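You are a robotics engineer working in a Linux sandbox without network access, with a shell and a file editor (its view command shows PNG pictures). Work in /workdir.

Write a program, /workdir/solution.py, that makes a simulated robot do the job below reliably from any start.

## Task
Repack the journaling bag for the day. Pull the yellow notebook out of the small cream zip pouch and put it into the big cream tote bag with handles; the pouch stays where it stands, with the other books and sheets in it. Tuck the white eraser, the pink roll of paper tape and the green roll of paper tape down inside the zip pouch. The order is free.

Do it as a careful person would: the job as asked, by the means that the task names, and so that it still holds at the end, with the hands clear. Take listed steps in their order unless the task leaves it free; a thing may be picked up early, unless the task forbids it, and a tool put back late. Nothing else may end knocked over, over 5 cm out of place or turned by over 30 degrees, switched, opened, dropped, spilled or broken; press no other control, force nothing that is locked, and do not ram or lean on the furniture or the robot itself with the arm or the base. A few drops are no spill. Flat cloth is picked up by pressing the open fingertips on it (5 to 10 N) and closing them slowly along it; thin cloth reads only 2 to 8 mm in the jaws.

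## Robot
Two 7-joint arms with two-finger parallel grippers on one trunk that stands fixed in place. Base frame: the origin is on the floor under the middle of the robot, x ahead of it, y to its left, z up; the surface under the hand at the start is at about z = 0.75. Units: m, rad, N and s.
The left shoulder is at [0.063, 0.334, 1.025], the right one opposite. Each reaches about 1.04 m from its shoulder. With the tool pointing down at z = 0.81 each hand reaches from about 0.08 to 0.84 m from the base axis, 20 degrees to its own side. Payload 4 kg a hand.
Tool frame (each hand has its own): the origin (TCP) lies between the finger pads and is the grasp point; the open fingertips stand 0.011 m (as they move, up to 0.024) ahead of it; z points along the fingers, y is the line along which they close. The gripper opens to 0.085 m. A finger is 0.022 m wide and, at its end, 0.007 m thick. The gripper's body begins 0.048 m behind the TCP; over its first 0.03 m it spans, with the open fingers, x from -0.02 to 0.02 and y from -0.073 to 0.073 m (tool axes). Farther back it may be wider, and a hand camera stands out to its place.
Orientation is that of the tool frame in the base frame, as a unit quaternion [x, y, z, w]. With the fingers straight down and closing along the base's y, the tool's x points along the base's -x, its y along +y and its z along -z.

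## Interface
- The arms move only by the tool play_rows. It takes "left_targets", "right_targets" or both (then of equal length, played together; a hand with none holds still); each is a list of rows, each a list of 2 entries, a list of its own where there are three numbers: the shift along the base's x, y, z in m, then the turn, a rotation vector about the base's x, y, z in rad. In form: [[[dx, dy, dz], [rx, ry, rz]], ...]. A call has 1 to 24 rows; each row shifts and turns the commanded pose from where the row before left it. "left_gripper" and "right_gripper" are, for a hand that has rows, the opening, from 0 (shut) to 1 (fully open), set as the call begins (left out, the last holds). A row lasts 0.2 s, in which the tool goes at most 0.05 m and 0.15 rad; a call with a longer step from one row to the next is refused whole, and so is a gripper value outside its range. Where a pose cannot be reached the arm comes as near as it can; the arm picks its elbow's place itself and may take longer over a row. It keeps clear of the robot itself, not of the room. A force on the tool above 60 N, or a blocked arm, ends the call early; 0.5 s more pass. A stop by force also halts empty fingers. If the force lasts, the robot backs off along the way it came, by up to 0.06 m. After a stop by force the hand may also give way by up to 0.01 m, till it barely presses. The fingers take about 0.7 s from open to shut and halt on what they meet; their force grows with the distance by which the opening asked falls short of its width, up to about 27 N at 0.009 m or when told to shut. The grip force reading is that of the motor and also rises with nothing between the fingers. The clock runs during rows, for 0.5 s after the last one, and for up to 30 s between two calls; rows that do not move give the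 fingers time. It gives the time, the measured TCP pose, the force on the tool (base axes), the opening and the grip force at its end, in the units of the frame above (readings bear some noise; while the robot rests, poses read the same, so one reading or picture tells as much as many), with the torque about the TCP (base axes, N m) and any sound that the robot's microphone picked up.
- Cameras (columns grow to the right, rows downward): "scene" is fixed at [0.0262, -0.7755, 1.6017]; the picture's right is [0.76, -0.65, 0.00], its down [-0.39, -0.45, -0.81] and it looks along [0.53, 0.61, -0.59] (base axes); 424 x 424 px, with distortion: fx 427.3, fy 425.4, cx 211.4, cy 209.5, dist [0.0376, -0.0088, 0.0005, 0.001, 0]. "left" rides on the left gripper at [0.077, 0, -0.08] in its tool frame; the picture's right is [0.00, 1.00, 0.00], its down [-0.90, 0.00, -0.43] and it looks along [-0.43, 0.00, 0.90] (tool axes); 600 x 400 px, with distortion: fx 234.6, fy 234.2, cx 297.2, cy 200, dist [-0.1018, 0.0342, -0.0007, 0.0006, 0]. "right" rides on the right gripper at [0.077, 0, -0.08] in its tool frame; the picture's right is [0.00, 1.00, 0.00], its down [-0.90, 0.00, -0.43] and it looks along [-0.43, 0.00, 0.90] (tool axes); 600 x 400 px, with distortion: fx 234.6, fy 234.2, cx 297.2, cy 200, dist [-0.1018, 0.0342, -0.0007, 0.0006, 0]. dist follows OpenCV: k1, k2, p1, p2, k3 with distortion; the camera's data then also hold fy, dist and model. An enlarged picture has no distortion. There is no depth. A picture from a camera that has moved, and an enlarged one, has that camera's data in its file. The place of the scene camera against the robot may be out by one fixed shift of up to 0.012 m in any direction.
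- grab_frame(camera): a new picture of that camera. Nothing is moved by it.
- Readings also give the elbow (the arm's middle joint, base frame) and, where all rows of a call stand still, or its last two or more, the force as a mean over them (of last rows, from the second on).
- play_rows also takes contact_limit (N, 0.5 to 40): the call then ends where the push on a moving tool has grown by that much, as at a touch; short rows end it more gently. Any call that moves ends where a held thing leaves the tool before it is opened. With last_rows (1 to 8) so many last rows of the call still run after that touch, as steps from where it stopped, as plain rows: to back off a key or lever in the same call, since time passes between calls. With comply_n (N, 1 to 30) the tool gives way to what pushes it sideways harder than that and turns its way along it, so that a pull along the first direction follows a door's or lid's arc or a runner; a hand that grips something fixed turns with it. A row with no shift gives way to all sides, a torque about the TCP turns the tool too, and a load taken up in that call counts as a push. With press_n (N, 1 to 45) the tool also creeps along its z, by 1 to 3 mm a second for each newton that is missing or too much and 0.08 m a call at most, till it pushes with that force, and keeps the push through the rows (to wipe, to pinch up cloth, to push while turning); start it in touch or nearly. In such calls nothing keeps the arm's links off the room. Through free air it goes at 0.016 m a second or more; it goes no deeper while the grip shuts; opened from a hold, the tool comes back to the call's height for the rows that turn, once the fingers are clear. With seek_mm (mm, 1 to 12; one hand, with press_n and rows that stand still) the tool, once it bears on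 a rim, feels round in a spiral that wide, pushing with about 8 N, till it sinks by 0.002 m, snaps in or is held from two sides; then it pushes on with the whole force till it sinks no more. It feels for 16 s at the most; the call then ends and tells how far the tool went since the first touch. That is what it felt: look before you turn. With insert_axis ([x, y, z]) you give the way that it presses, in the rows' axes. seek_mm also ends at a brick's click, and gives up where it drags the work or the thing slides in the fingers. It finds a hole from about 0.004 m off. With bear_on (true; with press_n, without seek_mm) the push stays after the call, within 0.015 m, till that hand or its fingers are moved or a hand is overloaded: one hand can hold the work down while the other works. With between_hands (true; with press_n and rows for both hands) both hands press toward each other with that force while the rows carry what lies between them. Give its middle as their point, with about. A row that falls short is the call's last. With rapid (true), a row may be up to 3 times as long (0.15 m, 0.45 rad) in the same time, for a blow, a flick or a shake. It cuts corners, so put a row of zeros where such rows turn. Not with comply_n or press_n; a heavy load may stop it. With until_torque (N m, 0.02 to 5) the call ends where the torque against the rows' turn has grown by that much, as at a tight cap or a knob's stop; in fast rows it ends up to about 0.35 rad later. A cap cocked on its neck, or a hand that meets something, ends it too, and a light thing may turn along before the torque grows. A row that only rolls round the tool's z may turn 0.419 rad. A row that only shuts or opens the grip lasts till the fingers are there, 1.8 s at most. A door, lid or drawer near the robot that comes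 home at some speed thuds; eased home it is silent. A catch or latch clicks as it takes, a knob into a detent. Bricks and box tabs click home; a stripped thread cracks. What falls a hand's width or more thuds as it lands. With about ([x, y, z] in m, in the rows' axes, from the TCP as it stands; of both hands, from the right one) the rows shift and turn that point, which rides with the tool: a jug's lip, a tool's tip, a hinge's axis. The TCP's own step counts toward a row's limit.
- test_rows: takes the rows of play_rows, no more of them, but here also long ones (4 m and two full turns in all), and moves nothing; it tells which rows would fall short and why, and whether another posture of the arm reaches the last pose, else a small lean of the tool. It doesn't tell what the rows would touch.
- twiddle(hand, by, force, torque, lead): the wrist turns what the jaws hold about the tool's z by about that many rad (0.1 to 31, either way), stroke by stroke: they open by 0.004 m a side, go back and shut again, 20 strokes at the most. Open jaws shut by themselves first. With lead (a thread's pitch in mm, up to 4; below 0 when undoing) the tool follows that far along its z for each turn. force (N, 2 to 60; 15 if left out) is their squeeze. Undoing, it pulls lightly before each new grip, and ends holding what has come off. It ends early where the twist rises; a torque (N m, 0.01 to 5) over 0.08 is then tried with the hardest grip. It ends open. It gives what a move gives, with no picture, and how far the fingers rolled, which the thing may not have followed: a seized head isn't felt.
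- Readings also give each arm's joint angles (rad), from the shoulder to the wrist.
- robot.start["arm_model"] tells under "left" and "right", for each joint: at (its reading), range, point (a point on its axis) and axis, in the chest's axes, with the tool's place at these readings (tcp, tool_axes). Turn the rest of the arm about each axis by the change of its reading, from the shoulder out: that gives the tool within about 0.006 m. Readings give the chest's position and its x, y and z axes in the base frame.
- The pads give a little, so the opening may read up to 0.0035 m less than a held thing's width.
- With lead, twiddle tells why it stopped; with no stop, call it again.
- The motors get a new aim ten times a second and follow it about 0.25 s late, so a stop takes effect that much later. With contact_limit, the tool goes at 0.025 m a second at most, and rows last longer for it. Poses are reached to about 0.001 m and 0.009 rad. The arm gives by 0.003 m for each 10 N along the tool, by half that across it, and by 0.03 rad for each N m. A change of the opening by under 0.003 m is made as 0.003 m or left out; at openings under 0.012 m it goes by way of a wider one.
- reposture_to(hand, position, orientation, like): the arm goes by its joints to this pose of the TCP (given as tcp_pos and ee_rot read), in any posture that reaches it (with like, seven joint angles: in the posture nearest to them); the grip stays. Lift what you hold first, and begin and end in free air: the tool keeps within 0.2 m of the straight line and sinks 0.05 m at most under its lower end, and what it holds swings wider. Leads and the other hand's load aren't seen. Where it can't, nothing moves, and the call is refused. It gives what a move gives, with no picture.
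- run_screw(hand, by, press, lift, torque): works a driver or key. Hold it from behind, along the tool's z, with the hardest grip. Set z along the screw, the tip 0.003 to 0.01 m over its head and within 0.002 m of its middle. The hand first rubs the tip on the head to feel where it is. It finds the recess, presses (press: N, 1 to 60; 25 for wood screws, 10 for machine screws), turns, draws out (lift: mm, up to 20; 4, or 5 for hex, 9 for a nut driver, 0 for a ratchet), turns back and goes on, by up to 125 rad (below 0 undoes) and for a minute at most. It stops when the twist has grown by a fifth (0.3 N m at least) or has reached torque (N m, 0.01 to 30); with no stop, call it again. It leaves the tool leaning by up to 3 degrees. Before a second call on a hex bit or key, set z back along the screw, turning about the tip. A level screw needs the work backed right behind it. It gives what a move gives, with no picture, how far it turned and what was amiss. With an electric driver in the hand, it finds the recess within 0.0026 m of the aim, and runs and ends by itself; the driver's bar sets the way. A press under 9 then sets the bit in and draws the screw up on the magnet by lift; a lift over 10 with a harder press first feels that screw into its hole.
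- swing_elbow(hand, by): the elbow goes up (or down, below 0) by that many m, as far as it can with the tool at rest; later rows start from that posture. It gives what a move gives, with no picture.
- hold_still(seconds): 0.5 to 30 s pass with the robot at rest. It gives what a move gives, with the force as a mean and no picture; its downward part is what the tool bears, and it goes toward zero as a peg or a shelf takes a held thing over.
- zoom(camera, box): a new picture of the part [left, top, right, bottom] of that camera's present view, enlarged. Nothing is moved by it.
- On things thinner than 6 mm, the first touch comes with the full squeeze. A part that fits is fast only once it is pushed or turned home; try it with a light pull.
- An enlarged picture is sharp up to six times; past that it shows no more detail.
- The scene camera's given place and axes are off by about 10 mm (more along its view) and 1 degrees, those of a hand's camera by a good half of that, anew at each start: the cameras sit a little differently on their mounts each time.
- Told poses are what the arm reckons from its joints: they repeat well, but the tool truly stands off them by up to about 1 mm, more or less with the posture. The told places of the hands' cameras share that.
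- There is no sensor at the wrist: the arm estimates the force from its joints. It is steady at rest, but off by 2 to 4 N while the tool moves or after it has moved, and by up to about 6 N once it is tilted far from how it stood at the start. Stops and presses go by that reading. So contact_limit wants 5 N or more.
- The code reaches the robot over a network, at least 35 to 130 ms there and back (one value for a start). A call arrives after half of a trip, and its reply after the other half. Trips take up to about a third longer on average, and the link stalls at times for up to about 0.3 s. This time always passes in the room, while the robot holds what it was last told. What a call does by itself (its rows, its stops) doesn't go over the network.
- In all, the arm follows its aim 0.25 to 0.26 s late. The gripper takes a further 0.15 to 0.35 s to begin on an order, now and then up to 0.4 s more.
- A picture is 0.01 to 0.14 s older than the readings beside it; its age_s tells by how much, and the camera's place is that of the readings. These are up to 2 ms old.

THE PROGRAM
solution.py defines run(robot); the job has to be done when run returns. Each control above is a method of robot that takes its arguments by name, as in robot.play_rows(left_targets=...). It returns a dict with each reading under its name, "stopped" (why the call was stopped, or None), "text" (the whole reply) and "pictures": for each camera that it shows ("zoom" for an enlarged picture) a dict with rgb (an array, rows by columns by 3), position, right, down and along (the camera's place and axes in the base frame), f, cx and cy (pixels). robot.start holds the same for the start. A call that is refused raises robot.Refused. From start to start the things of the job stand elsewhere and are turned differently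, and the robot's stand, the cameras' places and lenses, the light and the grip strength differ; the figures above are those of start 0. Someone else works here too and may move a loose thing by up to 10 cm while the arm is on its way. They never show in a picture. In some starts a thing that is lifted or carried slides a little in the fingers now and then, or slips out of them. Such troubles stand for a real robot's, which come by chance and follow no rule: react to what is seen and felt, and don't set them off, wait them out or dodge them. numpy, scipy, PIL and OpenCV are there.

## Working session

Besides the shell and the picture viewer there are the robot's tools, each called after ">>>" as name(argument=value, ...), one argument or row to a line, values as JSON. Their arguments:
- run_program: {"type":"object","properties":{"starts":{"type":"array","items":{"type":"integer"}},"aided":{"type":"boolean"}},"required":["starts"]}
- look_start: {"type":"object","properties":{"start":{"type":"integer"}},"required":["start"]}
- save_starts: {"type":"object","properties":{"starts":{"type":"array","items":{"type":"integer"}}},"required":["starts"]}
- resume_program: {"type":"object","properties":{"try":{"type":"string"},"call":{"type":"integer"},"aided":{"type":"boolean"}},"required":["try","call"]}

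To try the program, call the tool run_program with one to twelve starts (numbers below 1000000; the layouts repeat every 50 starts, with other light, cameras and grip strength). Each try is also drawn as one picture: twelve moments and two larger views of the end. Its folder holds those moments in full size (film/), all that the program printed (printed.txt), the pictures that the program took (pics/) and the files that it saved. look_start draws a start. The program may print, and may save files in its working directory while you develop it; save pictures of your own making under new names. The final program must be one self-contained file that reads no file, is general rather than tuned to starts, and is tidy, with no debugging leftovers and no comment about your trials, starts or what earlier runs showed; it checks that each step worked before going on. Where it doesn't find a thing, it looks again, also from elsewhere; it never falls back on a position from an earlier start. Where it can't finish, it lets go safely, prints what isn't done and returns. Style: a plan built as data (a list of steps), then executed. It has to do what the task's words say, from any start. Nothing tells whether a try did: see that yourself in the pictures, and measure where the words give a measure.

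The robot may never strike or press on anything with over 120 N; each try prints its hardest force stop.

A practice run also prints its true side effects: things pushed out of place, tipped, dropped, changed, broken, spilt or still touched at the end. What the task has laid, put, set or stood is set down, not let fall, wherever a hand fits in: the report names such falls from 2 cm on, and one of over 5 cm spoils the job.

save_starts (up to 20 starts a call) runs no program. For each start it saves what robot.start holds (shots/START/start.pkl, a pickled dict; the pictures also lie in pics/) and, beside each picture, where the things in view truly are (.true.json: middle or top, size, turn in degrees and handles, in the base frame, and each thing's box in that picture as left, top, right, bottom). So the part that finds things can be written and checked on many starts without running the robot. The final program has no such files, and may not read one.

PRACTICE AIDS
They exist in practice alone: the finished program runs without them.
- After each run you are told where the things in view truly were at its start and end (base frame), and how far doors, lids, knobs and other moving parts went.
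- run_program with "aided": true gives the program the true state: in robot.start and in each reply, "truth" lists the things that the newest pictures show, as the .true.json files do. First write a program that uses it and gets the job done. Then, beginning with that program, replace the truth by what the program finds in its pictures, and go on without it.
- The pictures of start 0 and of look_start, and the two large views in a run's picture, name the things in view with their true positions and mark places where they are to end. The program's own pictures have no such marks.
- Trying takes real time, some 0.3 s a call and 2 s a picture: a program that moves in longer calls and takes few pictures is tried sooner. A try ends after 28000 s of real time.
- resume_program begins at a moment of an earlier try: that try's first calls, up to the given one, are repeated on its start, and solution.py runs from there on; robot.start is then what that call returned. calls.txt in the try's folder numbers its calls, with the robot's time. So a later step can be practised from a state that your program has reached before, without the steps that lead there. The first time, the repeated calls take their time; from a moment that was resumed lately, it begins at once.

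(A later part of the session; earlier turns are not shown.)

```bash
cd /workdir/dev; cat cam.py; cat dbg.py; cat x12.py
```

```text
# ---------------------------------------------------------------- cameras

class Shot:
    """A picture from a hand camera. The mount is the camera's error: a shift and a turn in its own axes."""

    def __init__(self, picture, mount):
        self.rgb = picture['rgb']
        self.told_place = np.array(picture['position'], float)
        self.told_axes = np.column_stack([picture['right'], picture['down'], picture['along']])
        self.focal = np.array([picture['f'], picture.get('fy') or picture['f']])
        self.middle = np.array([picture['cx'], picture['cy']])
        self.lens = np.zeros(5) if picture.get('dist') is None else np.array(picture['dist'])
        self.mount = mount

    def frame(self, mount=None):
        mount = self.mount if mount is None else mount
        return self.told_place + self.told_axes @ mount[:3], self.told_axes @ Rotation.from_rotvec(mount[3:]).as_matrix()

    @property
    def place(self):
        return self.frame()[0]

    def project(self, points):
        place, axes = self.frame()
        seen = (points - place) @ axes
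        depth = np.maximum(seen[..., 2], 1e-3)
        x, y = seen[..., 0] / depth, seen[..., 1] / depth
        k1, k2, p1, p2, k3 = self.lens
        r = np.minimum(x * x + y * y, 4.0)
        scale = 1 + r * (k1 + r * (k2 + r * k3))
        bent = np.stack([x * scale + 2 * p1 * x * y + p2 * (r + 2 * x * x),
                         y * scale + p1 * (r + 2 * y * y) + 2 * p2 * x * y], -1)
        return bent * self.focal + self.middle

    def flatten(self, grid):
        """The picture's colours at the grid's points, and where these are in view."""
        pixels = self.project(grid.points).astype(np.float32)
        height, width = self.rgb.shape[:2]
        seen = (pixels > 1).all(-1) & (pixels < [width - 2, height - 2]).all(-1)
        spacing = np.linalg.norm(np.diff(pixels, axis=0), axis=-1)[seen[1:]]
        blur = 0.4 * np.median(spacing) if spacing.size else 0
        image = self.rgb.astype(np.float32)
        if blur > 0.5:
            image = cv2.GaussianBlur(image, (0, 0), blur)
        return cv2.remap(image, pixels[..., 0], pixels[..., 1], cv2.INTER_LINEAR, borderMode=cv2.BORDER_REPLICATE), seen


class Grid:
    """Evenly spaced points on a level plane. Rows step along the yaw, columns across it."""

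    def __init__(self, middle, yaw, length, width, cell):
        self.middle, self.yaw, self.cell = np.array(middle, float), yaw, cell
        self.half = np.round(np.array([length, width]) / 2 / cell).astype(int)
        self.points = self.place(np.stack(np.mgrid[:2 * self.half[0] + 1, :2 * self.half[1] + 1], -1))

    def place(self, index):
        offset = (np.asarray(index) - self.half) * self.cell
        return self.middle + offset[..., :1] * toward(self.yaw) + offset[..., 1:] * toward(self.yaw + np.pi / 2)


def blurred(image, sigma):
    return cv2.GaussianBlur(image.astype(np.float32), (0, 0), sigma)


def texture(image):
    """The fine pattern of a picture, free of its lighting."""
    level = np.log(image.mean(-1) + 10)
    detail = blurred(level, 0.8) - blurred(level, 4)
    return np.clip(128 + 45 * detail / np.sqrt(blurred(detail ** 2, 6) + 0.012 ** 2), 0, 255).astype(np.uint8)


def common_points(a, b):
    """Desk-level points at which two shots show the same detail, and how well each pair is fixed along x and y."""
    rise = max(a.place[2], b.place[2]) - DESK
    grid = Grid([*(a.place + b.place)[:2] / 2, DESK], 0, 2.4 * rise, 2.4 * rise, rise / 280)
    (flat_a, seen_a), (flat_b, seen_b) = a.flatten(grid), b.flatten(grid)
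    usable = ndimage.binary_erosion(seen_a & seen_b, iterations=10)
    first, second = texture(flat_a), texture(flat_b)
    corners = cv2.goodFeaturesToTrack(first, 1200, 0.02, 9, mask=usable.astype(np.uint8), blockSize=9)
    if corners is None:
        return np.zeros((0, 3)), np.zeros((0, 3)), np.zeros((0, 2, 2))
    there, found, _ = cv2.calcOpticalFlowPyrLK(first, second, corners, None, winSize=(21, 21), maxLevel=2)
    corners, there = corners[:, 0, ::-1], there[:, 0, ::-1]
    window = np.mgrid[-10:11, -10:11][:, None]
    patches = [ndimage.map_coordinates(image - 128.0, at.T[..., None, None] + window, order=1)
               for image, at in ((first, corners), (second, there))]
    alike = (patches[0] * patches[1]).sum((1, 2)) / (np.prod([np.linalg.norm(p, axis=(1, 2)) for p in patches], 0) + 1)
    slopes = [np.stack(np.gradient(p, axis=(1, 2)), -1) for p in patches]
    shared = np.einsum('nrci,nrcj->nij', *slopes)
    strength, ways = np.linalg.eigh(shared + shared.transpose(0, 2, 1))
    weights = np.clip(strength / (strength[:, 1:] + 1), 0, 1)[..., None] * ways.transpose(0, 2, 1)
    good = (found.ravel() > 0) & (alike > 0.65)
    return grid.place(corners[good]), grid.place(there[good]), weights[good]


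def calibrate(shots):
    """Sets the shots' shared mount so that they agree on where the details of the desk are."""
    mount = shots[0].mount
    for tolerances in ((0.004, 0.0015), (0.0008, 0.0004)):
        pairs = []
        for a, b in combinations(shots, 2):
            *points, weights = common_points(a, b)
            pairs.append((weights, [(s, (p - s.place) @ s.frame()[1]) for s, p in zip((a, b), points)]))

        def misfit(guess, tolerance):
            errors = [guess / [0.008, 0.008, 0.008, 0.012, 0.012, 0.012]]
            for weights, sightings in pairs:
                hits = []
                for shot, rays in sightings:
                    place, axes = shot.frame(guess)
                    rays = rays @ axes.T
                    hits.append(place[:2] + rays[:, :2] * (DESK - place[2]) / rays[:, 2:])
                errors.append(np.einsum('nij,nj->ni', weights, hits[0] - hits[1]).ravel() / tolerance)
            return np.concatenate(errors)

        for tolerance in tolerances:
            mount[:] = least_squares(misfit, mount, loss='cauchy', x_scale=1e-3, args=(tolerance,)).x




# ================= development logging (not part of the final program)
import pickle, sys, time as _time
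np.set_printoptions(precision=1, suppress=True, linewidth=200)
_S = dict(saved=[], stack=[], log=open('log.txt', 'w'), truth={}, job=None, ref=None)
def L(*a):
    j = _S['job']
    print('%6.1f' % j.arm.readings['time'], *a, file=_S['log'], flush=True)
_NAMES = {'pink roll': 'washi tape roll', 'green roll': 'washi tape roll', 'eraser': 'eraser', 'pouch': 'canvas zip pouch', 'yellow notebook': 'yellow notebook', 'tote': 'canvas tote bag'}
def _true(arm, model, near):
    c = [t for t in arm.readings.get('truth') or [] if t['name'] == _NAMES[model.name]]
    return min(c, key=lambda t: np.linalg.norm(np.subtract(t['centre'], near))) if c else None
_look = Arm.look
def look(self):
    shot = _look(self)
    j = _S['job']; tag = _S['stack'][-1] if _S['stack'] else ''
    p = self.readings['pictures'][self.hand]
    _S['saved'].append(dict({k: v for k, v in p.items() if k != 'rgb'}, jpg=cv2.imencode('.jpg', p['rgb'], [1, 97])[1], tag=tag, hand=self.hand, truth=self.readings.get('truth'), pos=self.read('tcp_pos'), quat=self.read('ee_rot'),
                            opening=self.opening, mount=self.mount, time=self.readings['time'], held=j.held and dict(name=j.held.model.name, pose=(j.held.pose.pos, j.held.pose.heading, j.held.pose.pitch, j.held.pose.roll), lead=j.held.lead, width=j.held.width)))
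    msg = ''
    if j.held:
        t = _true(self, j.held.model, self.pose.pos)
        if t:
            loc = self.pose.local(np.array(t['centre']))
            if _S['ref'] is None or _S['ref'][0] is not j.held.pose: _S['ref'] = (j.held.pose, loc)
            msg = 'inhand %s tilt %s yaw %s' % ((loc - _S['ref'][1]) * 1e3, t.get('tilt'), t.get('yaw'))
    L('  look', len(_S['saved']) - 1, tag, self.hand, 'w %.1f' % (self.opening * 1e3), msg)
    return shot
Arm.look = look
_call = Arm.call
def call(self, control, **a):
    r = _call(self, control, **a)
    if r.get('stopped') and 'changed by as much' not in str(r['stopped']): L('  STOPPED', str(r['stopped'])[:80], self.pose.pos * 1e3)
    for line in r['text'].split('\n'):
        if 'out of reach' in line or 'sound' in line.lower() or 'heard' in line: L('  TEXT', line[:200])
    return r
Arm.call = call
_spot = Job.spot
def spot(self, model, shot, near):
    th = _spot(self, model, shot, near)
    t = _true(self.arm, model, near if th is None else th.top)
    L('  spot', model.name, None if th is None else 'at %s %s%s score %.2f moved %s' % (th.top[:2] * 1e3, 'EDGE' * bool(th.is_on_edge and model in SLOT_SHIFTS), 'RAISED' * bool(th.is_raised), th.score, (th.top - near)[:2] * 1e3), '' if t is None else ('true %s' % t['centre'] if th is None else 'err %s' % ((th.top - t['centre'])[:2] * 1e3)))
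    return th
Job.spot = spot
_gap_in = gap_in
def gap_in(shot, pouch):
    s = _gap_in(shot, pouch)
    L('  gap', s and 'centre %.1f width %.1f yaw %.1f' % ((s.top - pouch.top) @ pouch.across * 1e3, s.size[1] * 1e3, np.degrees(s.yaw)))
    return s
def _wrap(name):
    f = getattr(Job, name)
    def g(self, *a, **k):
        _S['job'] = self; _S['stack'].append(name)
        if name in _LOUD: L(name, *[x.name for x in a if isinstance(x, Model)])
        try:
            r = f(self, *a, **k)
            if isinstance(r, Grasp): L('  grasp', r.arm.hand, 'head %.0f pitch %.0f side %d width %.0f tilt %d shift %.0f cost %.2f' % (np.degrees(r.pose.heading), np.degrees(r.pose.pitch), r.side, r.width * 1e3, r.tilt, r.shift * 1e3, r.cost))
            if name == 'hold' and self.arm.readings.get('truth'):
                t = _true(self.arm, self.held.model, self.arm.pose.pos)
                if t: _S['ref'] = (self.held.pose, self.arm.pose.local(np.array(t['centre'])))
            if name == 'hold': L('  hold w %.1f dz %.1f' % (self.arm.opening * 1e3, (self.arm.pose.pos - a[0].pose.pos)[2] * 1e3))
            return r
        except Exception as e:
            if not hasattr(e, 'logged'): L('  TROUBLE in', name, repr(e)[:300], 'w %.1f' % (self.arm.opening * 1e3), self.arm.pose.pos * 1e3, np.array(self.arm.read('joint angles'))); e.logged = 1
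            raise
        finally:
            _S['stack'].pop()
    setattr(Job, name, g)
    return f, g
_QUIET = {'probe', 'tilt_options', 'checked', 'stowed', 'pressed', 'release', 'gap', 'tuck_options', 'spot', 'fits', 'is_plausible', 'likely_spots', 'lose', 'look_closely', 'find_notebook', 'route', 'travel', 'loose', 'slot', 'awkwardness', 'grasp_options', 'inserted', 'sight', 'note', 'use', 'check_hold'}
_LOUD = {n for n, f in vars(Job).items() if callable(f) and not n.startswith('_')} - _QUIET - {'hold', 'choose_grasp', 'choose_book_grasp', 'look_into_tote', 'look_into_pouch', 'survey_shots', 'pick'}
_map = dict(_wrap(n) for n, f in list(vars(Job).items()) if callable(f) and not n.startswith('_') and n not in _QUIET)
for _step in PLAN: _step.actions = [_map.get(f, f) for f in _step.actions]
def inserted(self, slot, depth): L('  inserted depth %.1f pitch %.0f w %.1f' % (depth * 1e3, np.degrees(self.arm.pose.pitch), self.arm.opening * 1e3), self.arm.read('wrist_force'))
Job.inserted = inserted
def checked(self, book, grasp):
    t = _true(self.arm, NOTEBOOK, book.top); foot = grasp.pose.point(grasp.lead)
    L('  book: second look - first', (book.top - foot)[:2] * 1e3, 'yaw %.1f %.1f' % (np.degrees(grasp.pose.heading), np.degrees(book.yaw)), 'first - true', None if t is None else (foot - t['centre'])[:2] * 1e3)
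Job.checked = checked
def stowed(self): L('  stowed at %.1f' % ((self.arm.pose.point(self.held.lead)[2] - DESK) * 1e3), self.arm.read('wrist_force'))
Job.stowed = stowed
def pressed(self, h): L('  pressed %.1f' % (h * 1e3))
Job.pressed = pressed
def probe(self, tag):
    arm = self.arm
    T = {t['name']: t for t in arm.robot.grab_frame(camera=arm.hand).get('truth') or []}
    t, c = T.get('yellow notebook'), T.get('yellow notebook cover')
    L('  ', str(tag)[:70], 'w %.1f' % (arm.opening * 1e3), 'g', arm.read('grasp_force'), 'roll %.1f' % np.degrees(arm.pose.roll), arm.pose.pos * 1e3, 'F', arm.read('wrist_force'), t and (t['centre'], t.get('tilt')), c and c['now'])
Job.probe = probe
_lower = Arm.lower
def lower(self, *a, **k):
    h = _lower(self, *a, **k); L('  lower %.1f' % (h * 1e3), self.read('wrist_force')); return h
Arm.lower = lower
_unwind = Arm.unwind
def unwind(self, goal):
    _unwind(self, goal); L('  unwind', self.hand, self.pose.is_near(goal), np.array(self.read('joint angles')))
Arm.unwind = unwind
_run = run
def run(robot):
    try:
        _run(robot)
    finally:
        L('end')
        pickle.dump(_S['saved'], open('saved.pkl', 'wb'))

def run(robot):
    job = Job(robot); _S['job'] = job; job.arm = job.arms[1]
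    try:
        sys.path.insert(0, '/workdir/dev')
        st = pickle.loads(STATE)
        for arm, m in zip(job.arms, st['mounts']): arm.mount[:] = m
        job.places[POUCH] = POUCH.at(*st['pouch']); job.places[PLANNER] = PLANNER.at(*st['planner'])
        for m in SLOT_SHIFTS: job.places[m] = m.at(*st[m.name])
        job.lookalikes.update({m: [] for m in (POUCH, PLANNER, *SLOT_SHIFTS)})
        job.clutter = Clutter([], []); job.clutter.taken = np.unpackbits(st['taken'])[:job.clutter.taken.size].reshape(job.clutter.taken.shape) > 0
        for step in PLAN[1:2]: print(step.aim, carry_out(job, step))
    finally:
        pickle.dump(_S['saved'], open('saved.pkl', 'wb'))
```

```bash
cd /workdir/dev; cat find.py
```

```text
# ---------------------------------------------------------------- finding things

BRIGHTER = (1.0, 1.0, 1.0)
REDDER = (8.0, -8.0, 0.0)
LESS_RED = (-8.0, 8.0, 0.0)
YELLOWER = (3.0, 3.0, -6.0)
WHITER = (0.0, 0.0, 3.0)
# Tape colours, as the logarithms of red over green and of green over blue.
TINTS = {'pink': (0.2, 0.02), 'green': (-0.11, 0.08), 'yellow': (0.1, 0.28)}


def edges(corners, colour, count):
    """Probes along a line of corners (mm). To the left of the line the colour is stronger than to its right."""
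    corners = np.array(corners, float) / 1000
    run = np.r_[0, np.cumsum(np.linalg.norm(np.diff(corners, axis=0), axis=1))]
    marks = np.linspace(0, run[-1], count + 1)
    stops = np.column_stack([np.interp(marks, run, column) for column in corners.T])
    return [((a + b) / 2, bearing(b - a) + np.pi / 2, colour) for a, b in zip(stops, stops[1:])]


def stripe(corners, colour, count, width):
    """Probes along both sides of a stripe of that colour and width (mm)."""
    return [(point - width / 2000 * toward(inward)[:2], inward, colour)
            for point, normal, _ in edges(corners, colour, count) for inward in (normal, normal + np.pi)]


def ring(radius, colour, count, width):
    return stripe([radius * toward(angle)[:2] for angle in np.linspace(0, 2 * np.pi, 8 * count)], colour, count, width)


def rectangle(u0, u1, v0, v1, colour, along, across):
    corners = [(u0, v0), (u1, v0), (u1, v1), (u0, v1), (u0, v0)]
    return [probe for i, count in enumerate([along, across] * 2) for probe in edges(corners[i:i + 2], colour, count)]


@dataclass(eq=False)
class Model:
    """What a thing's top looks like: its edges, the turn after which it looks the same, and the score it must reach."""
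    name: str
    size: np.ndarray
    probes: list
    period: float
    least: float
    tint: str = None
    floor: float = DESK

    @property
    def level(self):
        return self.floor + self.size[2]

    def at(self, place, yaw):
        return Thing(raised_to(place, self.level), yaw, self.size)

    def ways_to_lie(self):
        """The models of a loose thing that lies flat on the desk, stands on edge there, or lies on the books."""
        half_length, _, half_thickness = self.size * 500
        narrow = rectangle(-half_length, half_length, -half_thickness, half_thickness, BRIGHTER, 8, 5)
        return [self, replace(self, size=self.size[[0, 2, 1]], probes=narrow, period=np.pi, least=0.72), replace(self, floor=BOOK_TOPS)]


POUCH_RIM = [(-95, 7.5), (-75, 18.5), (-60, 24), (-40, 27.5), (-5, 30), (35, 33), (55, 30), (65, 26), (87, 3),
             (55, -23.5), (35, -32.5), (15, -36.5), (-5, -37), (-25, -35), (-45, -29.5), (-65, -20.5), (-95, -1)]
PINK_ROLL = Model('pink roll', np.array([0.042, 0.042, 0.015]), ring(18, BRIGHTER, 24, 6), 0, 0.52, 'pink')
GREEN_ROLL = replace(PINK_ROLL, name='green roll', tint='green')
ERASER = Model('eraser', np.array([0.062, 0.022, 0.012]), rectangle(-31, 31, -11, 11, BRIGHTER, 10, 6), np.pi, 0.7)
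POUCH = Model('pouch', np.array([0.21, 0.07, 0.125]), stripe(POUCH_RIM, BRIGHTER, 32, 5.5), 2 * np.pi, 0.5)
NOTEBOOK = Model('yellow notebook', np.array([0.156, 0.0132, 0.109]), rectangle(-78, 78, -6.6, 6.6, YELLOWER, 16, 3), np.pi, 0.45)
# Both covers are matched one by one here, so that the notebook in its gap, which looks narrower, does not fit.
NOTEBOOK_ON_BOOKS = replace(NOTEBOOK, floor=BOOK_TOPS, least=0.3,
                            probes=[probe for v in (-5.3, 5.3) for probe in stripe([(-77, v), (77, v)], YELLOWER, 20, 2.8)])
FALLEN_NOTEBOOK = replace(NOTEBOOK, size=NOTEBOOK.size[[0, 2, 1]], probes=rectangle(-78, 78, -54.5, 54.5, YELLOWER, 12, 8), least=0.55)
MEMO = Model('white memo book', np.array([0.146, 0.0125, BOOK_TOPS - DESK]), rectangle(-73, 73, -6.25, 6.25, WHITER, 16, 2), np.pi, 0.55)
# The tote is found by the red planner with a strap that stands in it.
PLANNER = Model('tote', np.array([0.184, 0.036, 0.136]),
                rectangle(-13, 13, -14, 14, REDDER, 0, 6) + stripe([(-90, 0), (90, 0)], REDDER, 8, 36)
                + rectangle(-85, -15, -14, 14, LESS_RED, 4, 0) + rectangle(15, 85, -14, 14, LESS_RED, 4, 0)
                + rectangle(-86, 86, -13, 13, BRIGHTER, 0, 3), np.pi, 0.42)


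def search(shot, model, grid, turns, count=1):
    """The places on the grid where the model fits best, with scores of at most 1."""
    flat, seen = shot.flatten(grid)
    slopes = np.gradient(blurred(np.log(flat + 12), 1.0) * 2.8, axis=(0, 1))
    margin = int(max(np.linalg.norm(probe[0]) for probe in model.probes) / grid.cell) + 2
    rows, columns = seen.shape

    @cache
    def response(colour, direction):
        along, across, _ = toward(direction * np.pi / 12)
        contrast = (along * slopes[0] + across * slopes[1]) @ np.float32(colour)
        return np.pad((np.tanh(contrast) * seen).astype(np.float32), margin)

    best, best_turn = np.full(seen.shape, -np.inf, np.float32), np.zeros(seen.shape)
    for turn in turns:
        total = np.zeros_like(best)
        for point, normal, colour in model.probes:
            offset = point[0] * toward(turn) + point[1] * toward(turn + np.pi / 2)
            row, column = np.round(offset[:2] / grid.cell).astype(int) + margin
            total += response(colour, round((normal + turn) * 12 / np.pi) % 24)[row:row + rows, column:column + columns]
        best_turn[total > best] = turn
        best = np.maximum(best, total)
    peaks = np.argwhere(best == ndimage.maximum_filter(best, int(0.03 / grid.cell)))
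    peaks = peaks[np.argsort(-best[tuple(peaks.T)])[:count]]
    return [Thing(grid.place(peak), grid.yaw + best_turn[tuple(peak)], model.size, best[tuple(peak)] / len(model.probes))
            for peak in peaks]


def tint_of(shot, roll):
    grid = Grid(roll.top, 0, 0.044, 0.044, 0.001)
    radii = np.linalg.norm(grid.points - roll.top, axis=-1)
    on_tape = radii < 0.006 if roll.is_on_edge else abs(radii - 0.0185) < 0.0015
    tint = -np.diff(np.log(np.median(shot.flatten(grid)[0][on_tape], axis=0) + 8))
    return min(TINTS, key=lambda name: np.linalg.norm(tint - TINTS[name]))


def scan(shot, model, middle, extent):
    """All good fits of the model, at any turn, in a square of the desk."""
    cell = 0.0025 if model.size[0] > 0.1 else 0.002
    turns = np.arange(0, model.period + 1e-6, 2.5 * cell / model.size[0])
    fits = search(shot, model, Grid(raised_to(middle, model.level), 0, extent, extent, cell), turns, 5)
    return [fit for fit in fits if fit.score > model.least and (model.tint is None or tint_of(shot, fit) == model.tint)]


def refine(shot, model, thing, cell=0.0008):
    """Fits the model finely where it is expected. Returns None if it does not fit there."""
    grid = Grid(raised_to(thing.top, model.level), thing.yaw, *(model.size[:2] + 0.025), cell)
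    turns = np.arange(-10, 11) * cell / model.size[0] if model.period else [0]
    fit, = search(shot, model, grid, turns)
    return fit if fit.score > model.least else None


def apart(thing, others):
    return all(np.linalg.norm(thing.top - other.top) > 0.02 for other in others)


def best_of(things):
    return max(filter(None, things), key=lambda thing: thing.score, default=None)


def locate(shot, models, near, plausible=bool):
    """The best fit of any of the models in a close view, up to a hand's width from a place. None if there is none."""
    return best_of(refine(shot, model, fit) for model in models
                   for fit in scan(shot, model, near, 0.26 + model.size[0]) if plausible(fit))


def gap_in(shot, pouch):
    """The gap that the notebook has left in the pouch, to the right of the memo book. None if it does not show."""
    grid = Grid(raised_to(pouch.top + pouch.across * 0.015, BOOK_TOPS), pouch.yaw, 0.2, 0.05, 0.0005)
    memo, = search(shot, MEMO, grid, rad(np.arange(-5, 5.1, 0.25)))
    if memo.score < MEMO.least:
        return None
    grid = Grid(memo.top, memo.yaw, 0.11, 0.07, 0.0004)
    blue = np.median(shot.flatten(grid)[0][..., 2], axis=0)
    slope = ndimage.gaussian_filter1d(np.log(blue + 5), 1.5, order=1)
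    offsets = (np.arange(len(blue)) - grid.half[1]) * grid.cell
    left = offsets[np.argmax(slope * (abs(offsets + MEMO.size[1] / 2) < 0.002))]
    right = offsets[np.argmin(slope * (abs(offsets - left + 0.015) < 0.0058))]
    middle = memo.top + memo.across * (left + right) / 2 + memo.along * ((pouch.top - memo.top) @ memo.along)
    return Thing(middle, memo.yaw, np.array([MEMO.size[0], left - right, MEMO.size[2]]))


class Clutter:
    """Where things lie on the desk: the places that look unlike bare wood in every shot."""

    def __init__(self, shots, loose):
        self.grid = Grid([0.65, 0, DESK + 0.01], 0, 1.1, 2.0, 0.004)
        self.taken = np.ones(self.grid.points.shape[:2], bool)
        for shot in shots:
            flat, seen = shot.flatten(self.grid)
            level = np.log(flat + 8)
            tint = level[..., 0] - level[..., 2]
            contrast = np.sqrt(blurred((level - blurred(level, 2.5)) ** 2, 2).mean(-1))
            self.taken &= ~seen | (abs(tint - np.median(tint[seen])) > 0.3) | (contrast > 0.09)
        for thing in loose:
            self.taken &= thing.distance(self.grid.points) > 0.016

    def share(self, points):
        """The share of these points that have something lying under them."""
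        index = (np.reshape(points, (-1, 3)) - self.grid.middle)[:, :2] / self.grid.cell + self.grid.half
        return ndimage.map_coordinates(self.taken.astype(float), index.T, order=0, cval=1).mean()

    def news(self, earlier):
        """The places where something lies now and nothing did earlier, the largest first."""
        patches, count = ndimage.label(ndimage.binary_opening(self.taken & ~ndimage.binary_dilation(earlier.taken), iterations=2))
        cells = sorted((np.argwhere(patches == number + 1) for number in range(count)), key=len, reverse=True)
        return [self.grid.place(patch.mean(0)) for patch in cells]
```

```bash
cd /workdir/dev; sed -n 1,400p job.py
```

```text
# ---------------------------------------------------------------- grasps

PICK_PITCH = rad(50)
SLOT_SHIFTS = {PINK_ROLL: -0.022, GREEN_ROLL: 0.022, ERASER: 0.0}
# The notebook is turned askew so that it can stand on its neighbours, and then gripped again further down.
NOTEBOOK_SKEW, REGRIP = rad(9), 0.019
# The notebook's way into the tote: its lower edge across the gap, that edge's height over the desk, and its least lean.
INTO_TOTE = [(-0.012, 0.215, 28), (-0.007, 0.12, 25), (-0.003, 0.09, 23), (0.001, 0.03, 20), (0, 0.008, 20)]


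@dataclass(eq=False)
class Grasp:
    """A way to take a thing. Its lead, in the tool frame, is the edge that goes first into the bag.

    A small thing goes into the pouch from one side (1 or -1), at a shift along it and a tilt in degrees.
    With side 0 it is only laid down flat in a better place. A shallow grasp holds the notebook by a narrow strip.
    """
    model: Model
    item: Thing
    arm: Arm
    pose: Pose
    width: float
    lead: np.ndarray
    side: int = 0
    shift: float = 0.0
    tilt: float = 0.0
    cost: float = 0.0
    shallow: bool = False

    def leading(self, place, turn=0.0):
        """The grasp's pose, turned about the vertical, with its lead at a place."""
        return Pose.putting(self.lead, place, self.pose.heading + turn, self.pose.pitch, self.pose.roll)

    def made_at(self, pose):
        """The same thing, where it is, gripped with the hand at another pose."""
        return replace(self, pose=pose, lead=pose.local(self.pose.point(self.lead)))

    def is_seated(self, shot, pose):
        """Whether a shot with the hand at a pose shows the far edge of the small thing where the fingers took it."""
        grid = Grid(self.pose.point(self.lead) + UP * self.item.size[2], self.pose.heading, 0.016, 0.012, 0.0005)
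        grid.points = pose.point(self.pose.local(grid.points.reshape(-1, 3))).reshape(grid.points.shape)
        colours = np.log(np.median(shot.flatten(grid)[0], axis=1) + 12)
        return np.linalg.norm(ndimage.gaussian_filter1d(colours, 2, axis=0, order=1)[8:-8], axis=1).max() > 0.018


def side_grasps(model, arm, item, pitch):
    """Grasps on the sides of a small thing. The slanted ones leave its far part free."""
    if item.is_round:
        ways = [(heading, *item.size[:2]) for heading in rad(np.arange(0, 360, 15))]
    else:
        quarters = (1, 3) if item.is_on_edge else range(4)
        ways = [(item.yaw + quarter * np.pi / 2, *np.roll(item.size[:2], quarter)) for quarter in quarters]
    for heading, length, width in ways:
        inset = 0 if item.is_round else min(0.015, 0.28 * length)
        back = (0.0126 + inset) * np.sin(pitch) / np.sin(PICK_PITCH)
        height = TIP_AHEAD * np.cos(pitch) + TIP_HALF_WIDTH * np.sin(pitch)
        pose = Pose(raised_to(item.top - toward(heading) * back, item.floor + height), heading, pitch)
        lead = pose.local(raised_to(item.top + toward(heading) * length / 2, item.floor))
        yield Grasp(model, item, arm, pose, width, lead, cost=0.8 * (width > length))


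def tips_height(pose):
    return min(pose.point([x, 0, TIP_AHEAD])[2] for x in (-TIP_HALF_WIDTH, TIP_HALF_WIDTH))


def in_gap(grasp, gap, tilt, depth):
    """The pose that holds an item on edge, tilted back by some degrees, in the middle of the gap and so deep in it."""
    heading = gap.yaw + grasp.side * np.pi / 2
    across = (depth * np.tan(rad(tilt)) - grasp.model.size[2] * np.cos(rad(tilt))) / 2
    return Pose.putting(grasp.lead, gap.top + toward(heading) * across - UP * depth, heading, PICK_PITCH + rad(tilt - 90))


def way_into_gap(grasp, gap):
    """Poses that drive the item's lower edge between the books like a wedge, and then stand it upright there."""
    wedged = in_gap(grasp, gap, grasp.tilt, grasp.model.size[2] * np.sin(rad(grasp.tilt)) + 0.002)
    way = [wedged.moved(UP * (BOOK_TOPS + 0.004 - wedged.point(grasp.lead)[2])), wedged]
    for tilt, wanted in ((22, 0.011), (13, 0.011), (4, 0.022)):
        free = tips_height(in_gap(grasp, gap, tilt, 0)) - BOOK_TOPS
        if free > 0.008:
            way.append(in_gap(grasp, gap, tilt, min(wanted, free)))
    return way


def book_grasp(arm, book, pitch, shallow):
    """A pinch on the notebook's top. In its gap only a strip of it is free, and the fingertips rest on its neighbours."""
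    along = toward(wrap(book.yaw, np.pi))
    depth = NOTEBOOK.level - BOOK_TOPS + REGRIP * (not shallow)
    corner = book.top - UP * depth - along * (0.011 - 0.006 * min(1, pitch / rad(20)))
    pose = Pose.putting([-TIP_HALF_WIDTH, 0, TIP_AHEAD], corner, bearing(along), pitch)
    foot = pose.local(raised_to(book.top, book.floor))
    return Grasp(NOTEBOOK, book, arm, pose, book.size[1], foot, cost=(pitch / rad(20)) ** 2, shallow=shallow)


def way_to_tilt(book, heading, side, count):
    """Poses that tilt the fallen notebook up to one side, with a fingertip against its edge and the other on its cover."""
    over = side * toward(heading + np.pi / 2)
    foot = raised_to(book.top + over * book.size[1] / 2, DESK)
    return [Pose.putting([0, side * FULL_OPENING / 2, OPEN_TIP_AHEAD], foot + book.size[1] * (UP * np.sin(angle) - over * np.cos(angle)),
                         heading, 0, side * (rad(7) - min(angle, rad(75)))) for angle in np.linspace(0, np.pi / 2, count)]


def into_tote(planner):
    """The level direction in which one crosses the tote from its front to the planner."""
    return toward(wrap(planner.yaw - np.pi / 2, np.pi))


def way_into_tote(grasp, planner, offset=0.0):
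    """Poses that slide the held notebook down in front of the tote's books, and its last lean. None if out of reach."""
    arm, inward = grasp.arm, into_tote(planner)
    heading = bearing(inward) - arm.side * np.pi / 2
    way = []
    for across, height, least in INTO_TOTE:
        place = raised_to(planner.top + inward * (across + offset - 0.054) - toward(heading) * 0.008, DESK + height)
        for lean in rad(np.arange(least, 50)):
            rot = Rotation.from_euler('ZXY', [heading, arm.side * lean, -grasp.pose.pitch]) * FINGERS_DOWN
            pose = Pose.of(place - rot.apply(grasp.lead), rot)
            if arm.stretch(pose) < FARTHEST_WRIST:
                break
        else:
            return None
        way.append(pose)
    return way, lean


# ---------------------------------------------------------------- the job

class Job:
    def __init__(self, robot):
        self.robot = robot
        readings = dict(robot.start)
        self.arms = [Arm(robot, hand, readings) for hand in ('left', 'right')]
        self.places = {}
        self.clues = {}
        self.lookalikes = {FALLEN_NOTEBOOK: []}
        self.clutter = None
        self.held = None
        self.tried = []
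        self.detour_cost = 0.0

    # Moving about

    @property
    def bags(self):
        if POUCH not in self.places or PLANNER not in self.places:
            return []
        pouch, planner = self.places[POUCH], self.places[PLANNER]
        tote = Thing(raised_to(planner.top - into_tote(planner) * 0.045, DESK + 0.21), planner.yaw, np.array([0.28, 0.27, 0.21]))
        return [replace(pouch, top=pouch.top + UP * 0.005), tote]

    def loose(self, but=None):
        return [self.places[model] for model in SLOT_SHIFTS if model in self.places and model is not but]

    def route(self, start, goal):
        """Up, across and down to the goal, as low as clears the bags."""
        arm = self.arm
        spheres = np.vstack([HAND, [*self.held.lead, 0.02]]) if self.held else HAND
        for height in (0.93, 0.97, 1.01, 1.05, 1.1):
            way = [arm.eased(pose.at_height(max(height, pose.pos[2]))) for pose in (start, goal)]
            if min(clearance(pose, self.bags, spheres) for pose in arm.between(way, 0.04, 0.2)) > 0.035:
                break
        return way + [goal]

    def travel(self, goal, **options):
        near = self.arm.pose.is_near(goal, 0.045, 0.6)
        self.arm.go([goal] if near else self.route(self.arm.pose, goal), **options)

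    def park(self):
        arm = self.arm
        arm.follow([arm.eased(arm.pose.at_height(max(arm.pose.pos[2], 1.12)))])
        arm.unwind(arm.rest)

    def use(self, arm):
        if arm is not self.arm:
            self.park()
            self.arm = arm

    # Holding

    def hold(self, grasp):
        self.held = grasp.made_at(self.arm.pose)
        self.check_hold()

    @property
    def holding(self):
        arm = self.arm
        return self.held is not None and arm.asked + 0.0015 < arm.opening and abs(arm.opening - self.held.width) < 0.005

    def check_hold(self):
        if not self.holding:
            raise Trouble('the fingers do not hold it')

    def release(self, room):
        self.held = None
        self.arm.grip(self.arm.opening + room)

    # Looking

    def survey_shots(self, arm):
        y = arm.side * 0.32
        arm.unwind(Pose(np.array([0.45, y, 1.12]), arm.side * np.pi / 2))
        shots = [arm.look()]
        for pose in (Pose(np.array([0.5, y, 1.2]), 0, rad(28)), Pose(np.array([0.66, 0.8 * y, 1.17]), -0.2 * arm.side, rad(48))):
            arm.follow([pose])
            shots.append(arm.look())
        arm.follow([arm.rest])
        return shots

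    def fits(self, model, shots):
        return sorted((fit for shot in shots for fit in scan(shot, model, shot.place + [0.1, 0, 0], 1.2)), key=lambda fit: -fit.score)

    def survey(self):
        """Notes the best fit of each model. The other fits are other things that look like it."""
        shots = []
        for arm in self.arms:
            own = [Shot(self.robot.start['pictures'][arm.hand], arm.mount), *self.survey_shots(arm)]
            calibrate(own)
            shots += own
        for model in (POUCH, PLANNER, *SLOT_SHIFTS):
            fits = self.fits(model, shots)
            self.lookalikes[model] = [fit for fit in fits if fits[0].distance(fit.top) > 0.12]
            if fits:
                self.places[model] = fits[0]
            elif model not in SLOT_SHIFTS:
                raise Trouble(f'the {model.name} is not in sight')
        self.clutter = Clutter(shots, self.loose())

    def is_plausible(self, model, fit):
        if not apart(fit, self.lookalikes[model] + self.loose(model)):
            return False
        if model in (POUCH, PLANNER):
            return True
        over_pouch = self.places[POUCH].distance(fit.top) == 0
        under = Grid(fit.top, fit.yaw, *fit.size[:2], 0.004).points
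        return over_pouch == fit.is_raised and not (fit.is_on_edge and self.clutter.share(under) > 0.7)

    def spot(self, model, shot, near):
        """Notes where the shot shows a thing, if it does so near a place."""
        models = [model] if model in (POUCH, PLANNER) else model.ways_to_lie()
        thing = locate(shot, models, near, lambda fit: self.is_plausible(model, fit))
        if thing:
            self.places[model] = thing
        return thing

    def look_around(self, model, near):
        """Looks for a loose thing from one side and from above, as glare may hide it in either view."""
        for aside in (0.15, 0.0):
            with suppress(Trouble):
                self.travel(self.arm.view(near, 0.33, aside))
            thing = self.spot(model, self.arm.look(), near)
            if thing:
                return thing
        return None

    def lose(self, model, clue):
        self.places.pop(model, None)
        self.clues[model] = raised_to(clue, DESK)

    def likely_spots(self, model):
        """Where a lost thing was last, and then what a new look over the whole desk suggests."""
        if model in self.clues:
            yield self.clues[model]
        self.park()
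        shots = [shot for arm in self.arms for shot in self.survey_shots(arm)]
        yield from [fit.top for fit in self.fits(model, shots) if self.is_plausible(model, fit)][:2]
        yield from Clutter(shots, self.loose()).news(self.clutter)[:3]
        yield raised_to(self.places[POUCH].top, DESK)

    def search(self, model):
        for spot in self.likely_spots(model):
            self.use(min(self.arms, key=lambda arm: np.linalg.norm(spot - arm.shoulder) - 0.2 * (arm is self.arm)))
            if self.look_around(model, spot):
                return
        raise Lost(f'the {model.name} is nowhere to be seen')

    def look_into_tote(self):
        """A close shot of the tote, taken again if the tote has moved, and from further off if it does not show."""
        extra = 0.0
        for attempt in range(4):
            before = self.places[PLANNER]
            self.travel(self.arm.view(before.top - [0.07 + extra, 0, 0], 0.32 + extra), step=0.03, turn=0.12)
            shot = self.arm.look()
            planner = self.spot(PLANNER, shot, before.top)
            if planner and planner.shift_from(before) < 0.025 and (not extra or attempt == 3):
                return shot
            extra = 0.0 if planner else 0.1
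        raise Trouble('the tote is not where it was')

    def look_into_pouch(self, rise):
        """A shot from above the pouch, by which its place is brought up to date."""
        self.travel(self.arm.view(self.places[POUCH].top, rise), step=0.03, turn=0.12)
        shot = self.arm.look()
        self.spot(POUCH, shot, self.places[POUCH].top)
        return shot

    # The notebook

    def choose_book_grasp(self, arms, book):
        shallow = not book.is_raised and self.places[POUCH].distance(book.top) == 0
        options = []
        for arm, pitch in product(arms, rad(np.arange(0, 40, 5))):
            grasp = book_grasp(arm, book, pitch, shallow)
            way = way_into_tote(book_grasp(arm, book, pitch, False), self.places[PLANNER])
            foot = raised_to(book.top, BOOK_TOPS + 0.012)
            if way and max(arm.stretch(grasp.leading(foot, turn)) for turn in (0, NOTEBOOK_SKEW)) < FARTHEST_WRIST:
                options.append(replace(grasp, cost=grasp.cost + ((way[1] - rad(20)) / rad(7)) ** 2))
        if not options:
            raise Trouble('no arm reaches both the notebook and the tote')
        return min(options, key=lambda grasp: grasp.cost)

    def notebook_in_pouch(self):
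        """The notebook as it stands on its neighbours or in its gap. None if it does neither."""
        shot, pouch = self.look_into_pouch(0.27), self.places[POUCH]
        standing = locate(shot, [NOTEBOOK_ON_BOOKS], pouch.top, lambda fit: pouch.distance(raised_to(fit.top, DESK)) == 0)
        return standing or refine(self.look_into_pouch(0.2), NOTEBOOK, self.places[POUCH], 0.0005)

    def notebook_in_tote(self):
        shot, planner = self.look_into_tote(), self.places[PLANNER]
        fits = scan(shot, NOTEBOOK, planner.top - into_tote(planner) * 0.06, 0.24)
        return any(-0.11 < (thing.top - planner.top) @ into_tote(planner) < -0.03 for thing in fits)

    def pinch_notebook(self):
        pouch = self.places[POUCH]
        self.use(self.choose_book_grasp(self.arms, NOTEBOOK.at(pouch.top, pouch.yaw)).arm)
        stowed = self.notebook_in_tote()
        book = self.notebook_in_pouch()
        if book is None:
            if stowed:
                return
            book = self.raise_fallen_notebook()
        arm = self.arm
        grasp = self.choose_book_grasp([arm], book)
        level_with_top = grasp.pose.moved(UP * (book.top[2] - tips_height(grasp.pose)))
        arm.go([level_with_top.moved(UP * 0.055), level_with_top.moved(UP * 0.03)], opening=0.022 if grasp.shallow else 0.032)
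        again = refine(arm.look(), NOTEBOOK_ON_BOOKS if book.is_raised else NOTEBOOK, book, 0.0005)
        if again is None:
            raise Trouble('it is no longer under the fingers')
        self.checked(again, grasp)
        arm.go([level_with_top.moved(UP * 0.0075)], step=0.01)
        arm.settle(level_with_top.moved(UP * 0.0075))
        if arm.lower(grasp.pose, 0.001, 0.002, step=0.002) > 0.002:
            raise Trouble('the fingers did not get down beside it')
        arm.grip(grasp.width - 0.0035 if grasp.shallow else 0)
        self.hold(grasp)

    def checked(self, book, grasp):
        pass

    def deepen_grip(self):
        if self.held and self.held.shallow:
            self.lift_notebook()
            self.stand_notebook()
            self.regrip_notebook()

    def lift_notebook(self):
        """Raises the notebook nearly out of its gap, drawing it back from under the end of the zip."""
        arm, grasp, pouch = self.arm, self.held, self.places[POUCH]
        foot = grasp.pose.point(grasp.lead)
        foot_back = foot - pouch.along * np.clip((foot - pouch.top) @ pouch.along + 0.004, -0.01, 0.011)
        arm.go([grasp.leading(0.2 * foot + 0.8 * foot_back + UP * 0.008)], step=0.004)
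        arm.go([grasp.leading(raised_to(foot_back, z)) for z in (DESK + 0.04, BOOK_TOPS - 0.015)], step=0.02)
        self.check_hold()

    def stand_notebook(self):
        """Turns the notebook askew just over its neighbours, and stands it on them."""
        arm, grasp = self.arm, self.held
        sunk = grasp.leading(arm.pose.point(grasp.lead))
        upright = grasp.leading(raised_to(sunk.point(grasp.lead), BOOK_TOPS - 0.001))
        askew = grasp.leading(upright.point(grasp.lead), NOTEBOOK_SKEW)
        for rise in (0.003, 0.006, 0.01):
            clear = upright.moved(UP * rise)
            arm.follow([clear, clear, askew.moved(UP * rise), askew.moved(UP * 0.001)], step=0.012, turn=0.06)
            self.check_hold()
            height = arm.lower(askew, 0.006, 0.004, step=0.002)
            self.check_hold()
            if height > -0.004:
                return
            arm.go([upright.moved(-UP * 0.005), sunk], step=0.01)
        raise Trouble('it does not come to stand on its neighbours')

    def regrip_notebook(self):
        """Eases the grip just so far that the fingers slide down the covers while they still steady the notebook."""
        arm, grasp = self.arm, self.held
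        standing = grasp.leading(raised_to(arm.pose.point(grasp.lead), BOOK_TOPS - 0.001), wrap(arm.pose.heading - grasp.pose.heading))
        self.held = None
        for play in (0.0013, 0.0045):
            arm.grip(grasp.width + play)
            if arm.lower(standing.moved(-UP * REGRIP), step=0.005) < 0.003:
                break
        arm.grip(0)
        self.hold(replace(grasp, pose=standing, shallow=False))

    def stow_notebook(self):
        if not self.held:
            return
        arm = self.arm
        arm.go([arm.eased(arm.pose.moved(UP * (BOOK_TOPS + 0.035 - arm.pose.point(self.held.lead)[2])))], step=0.012)
        self.check_hold()
        arm.follow([arm.eased(arm.pose.moved(UP * 0.075 - toward(arm.pose.heading) * 0.03))], step=0.025)
        self.check_hold()
```

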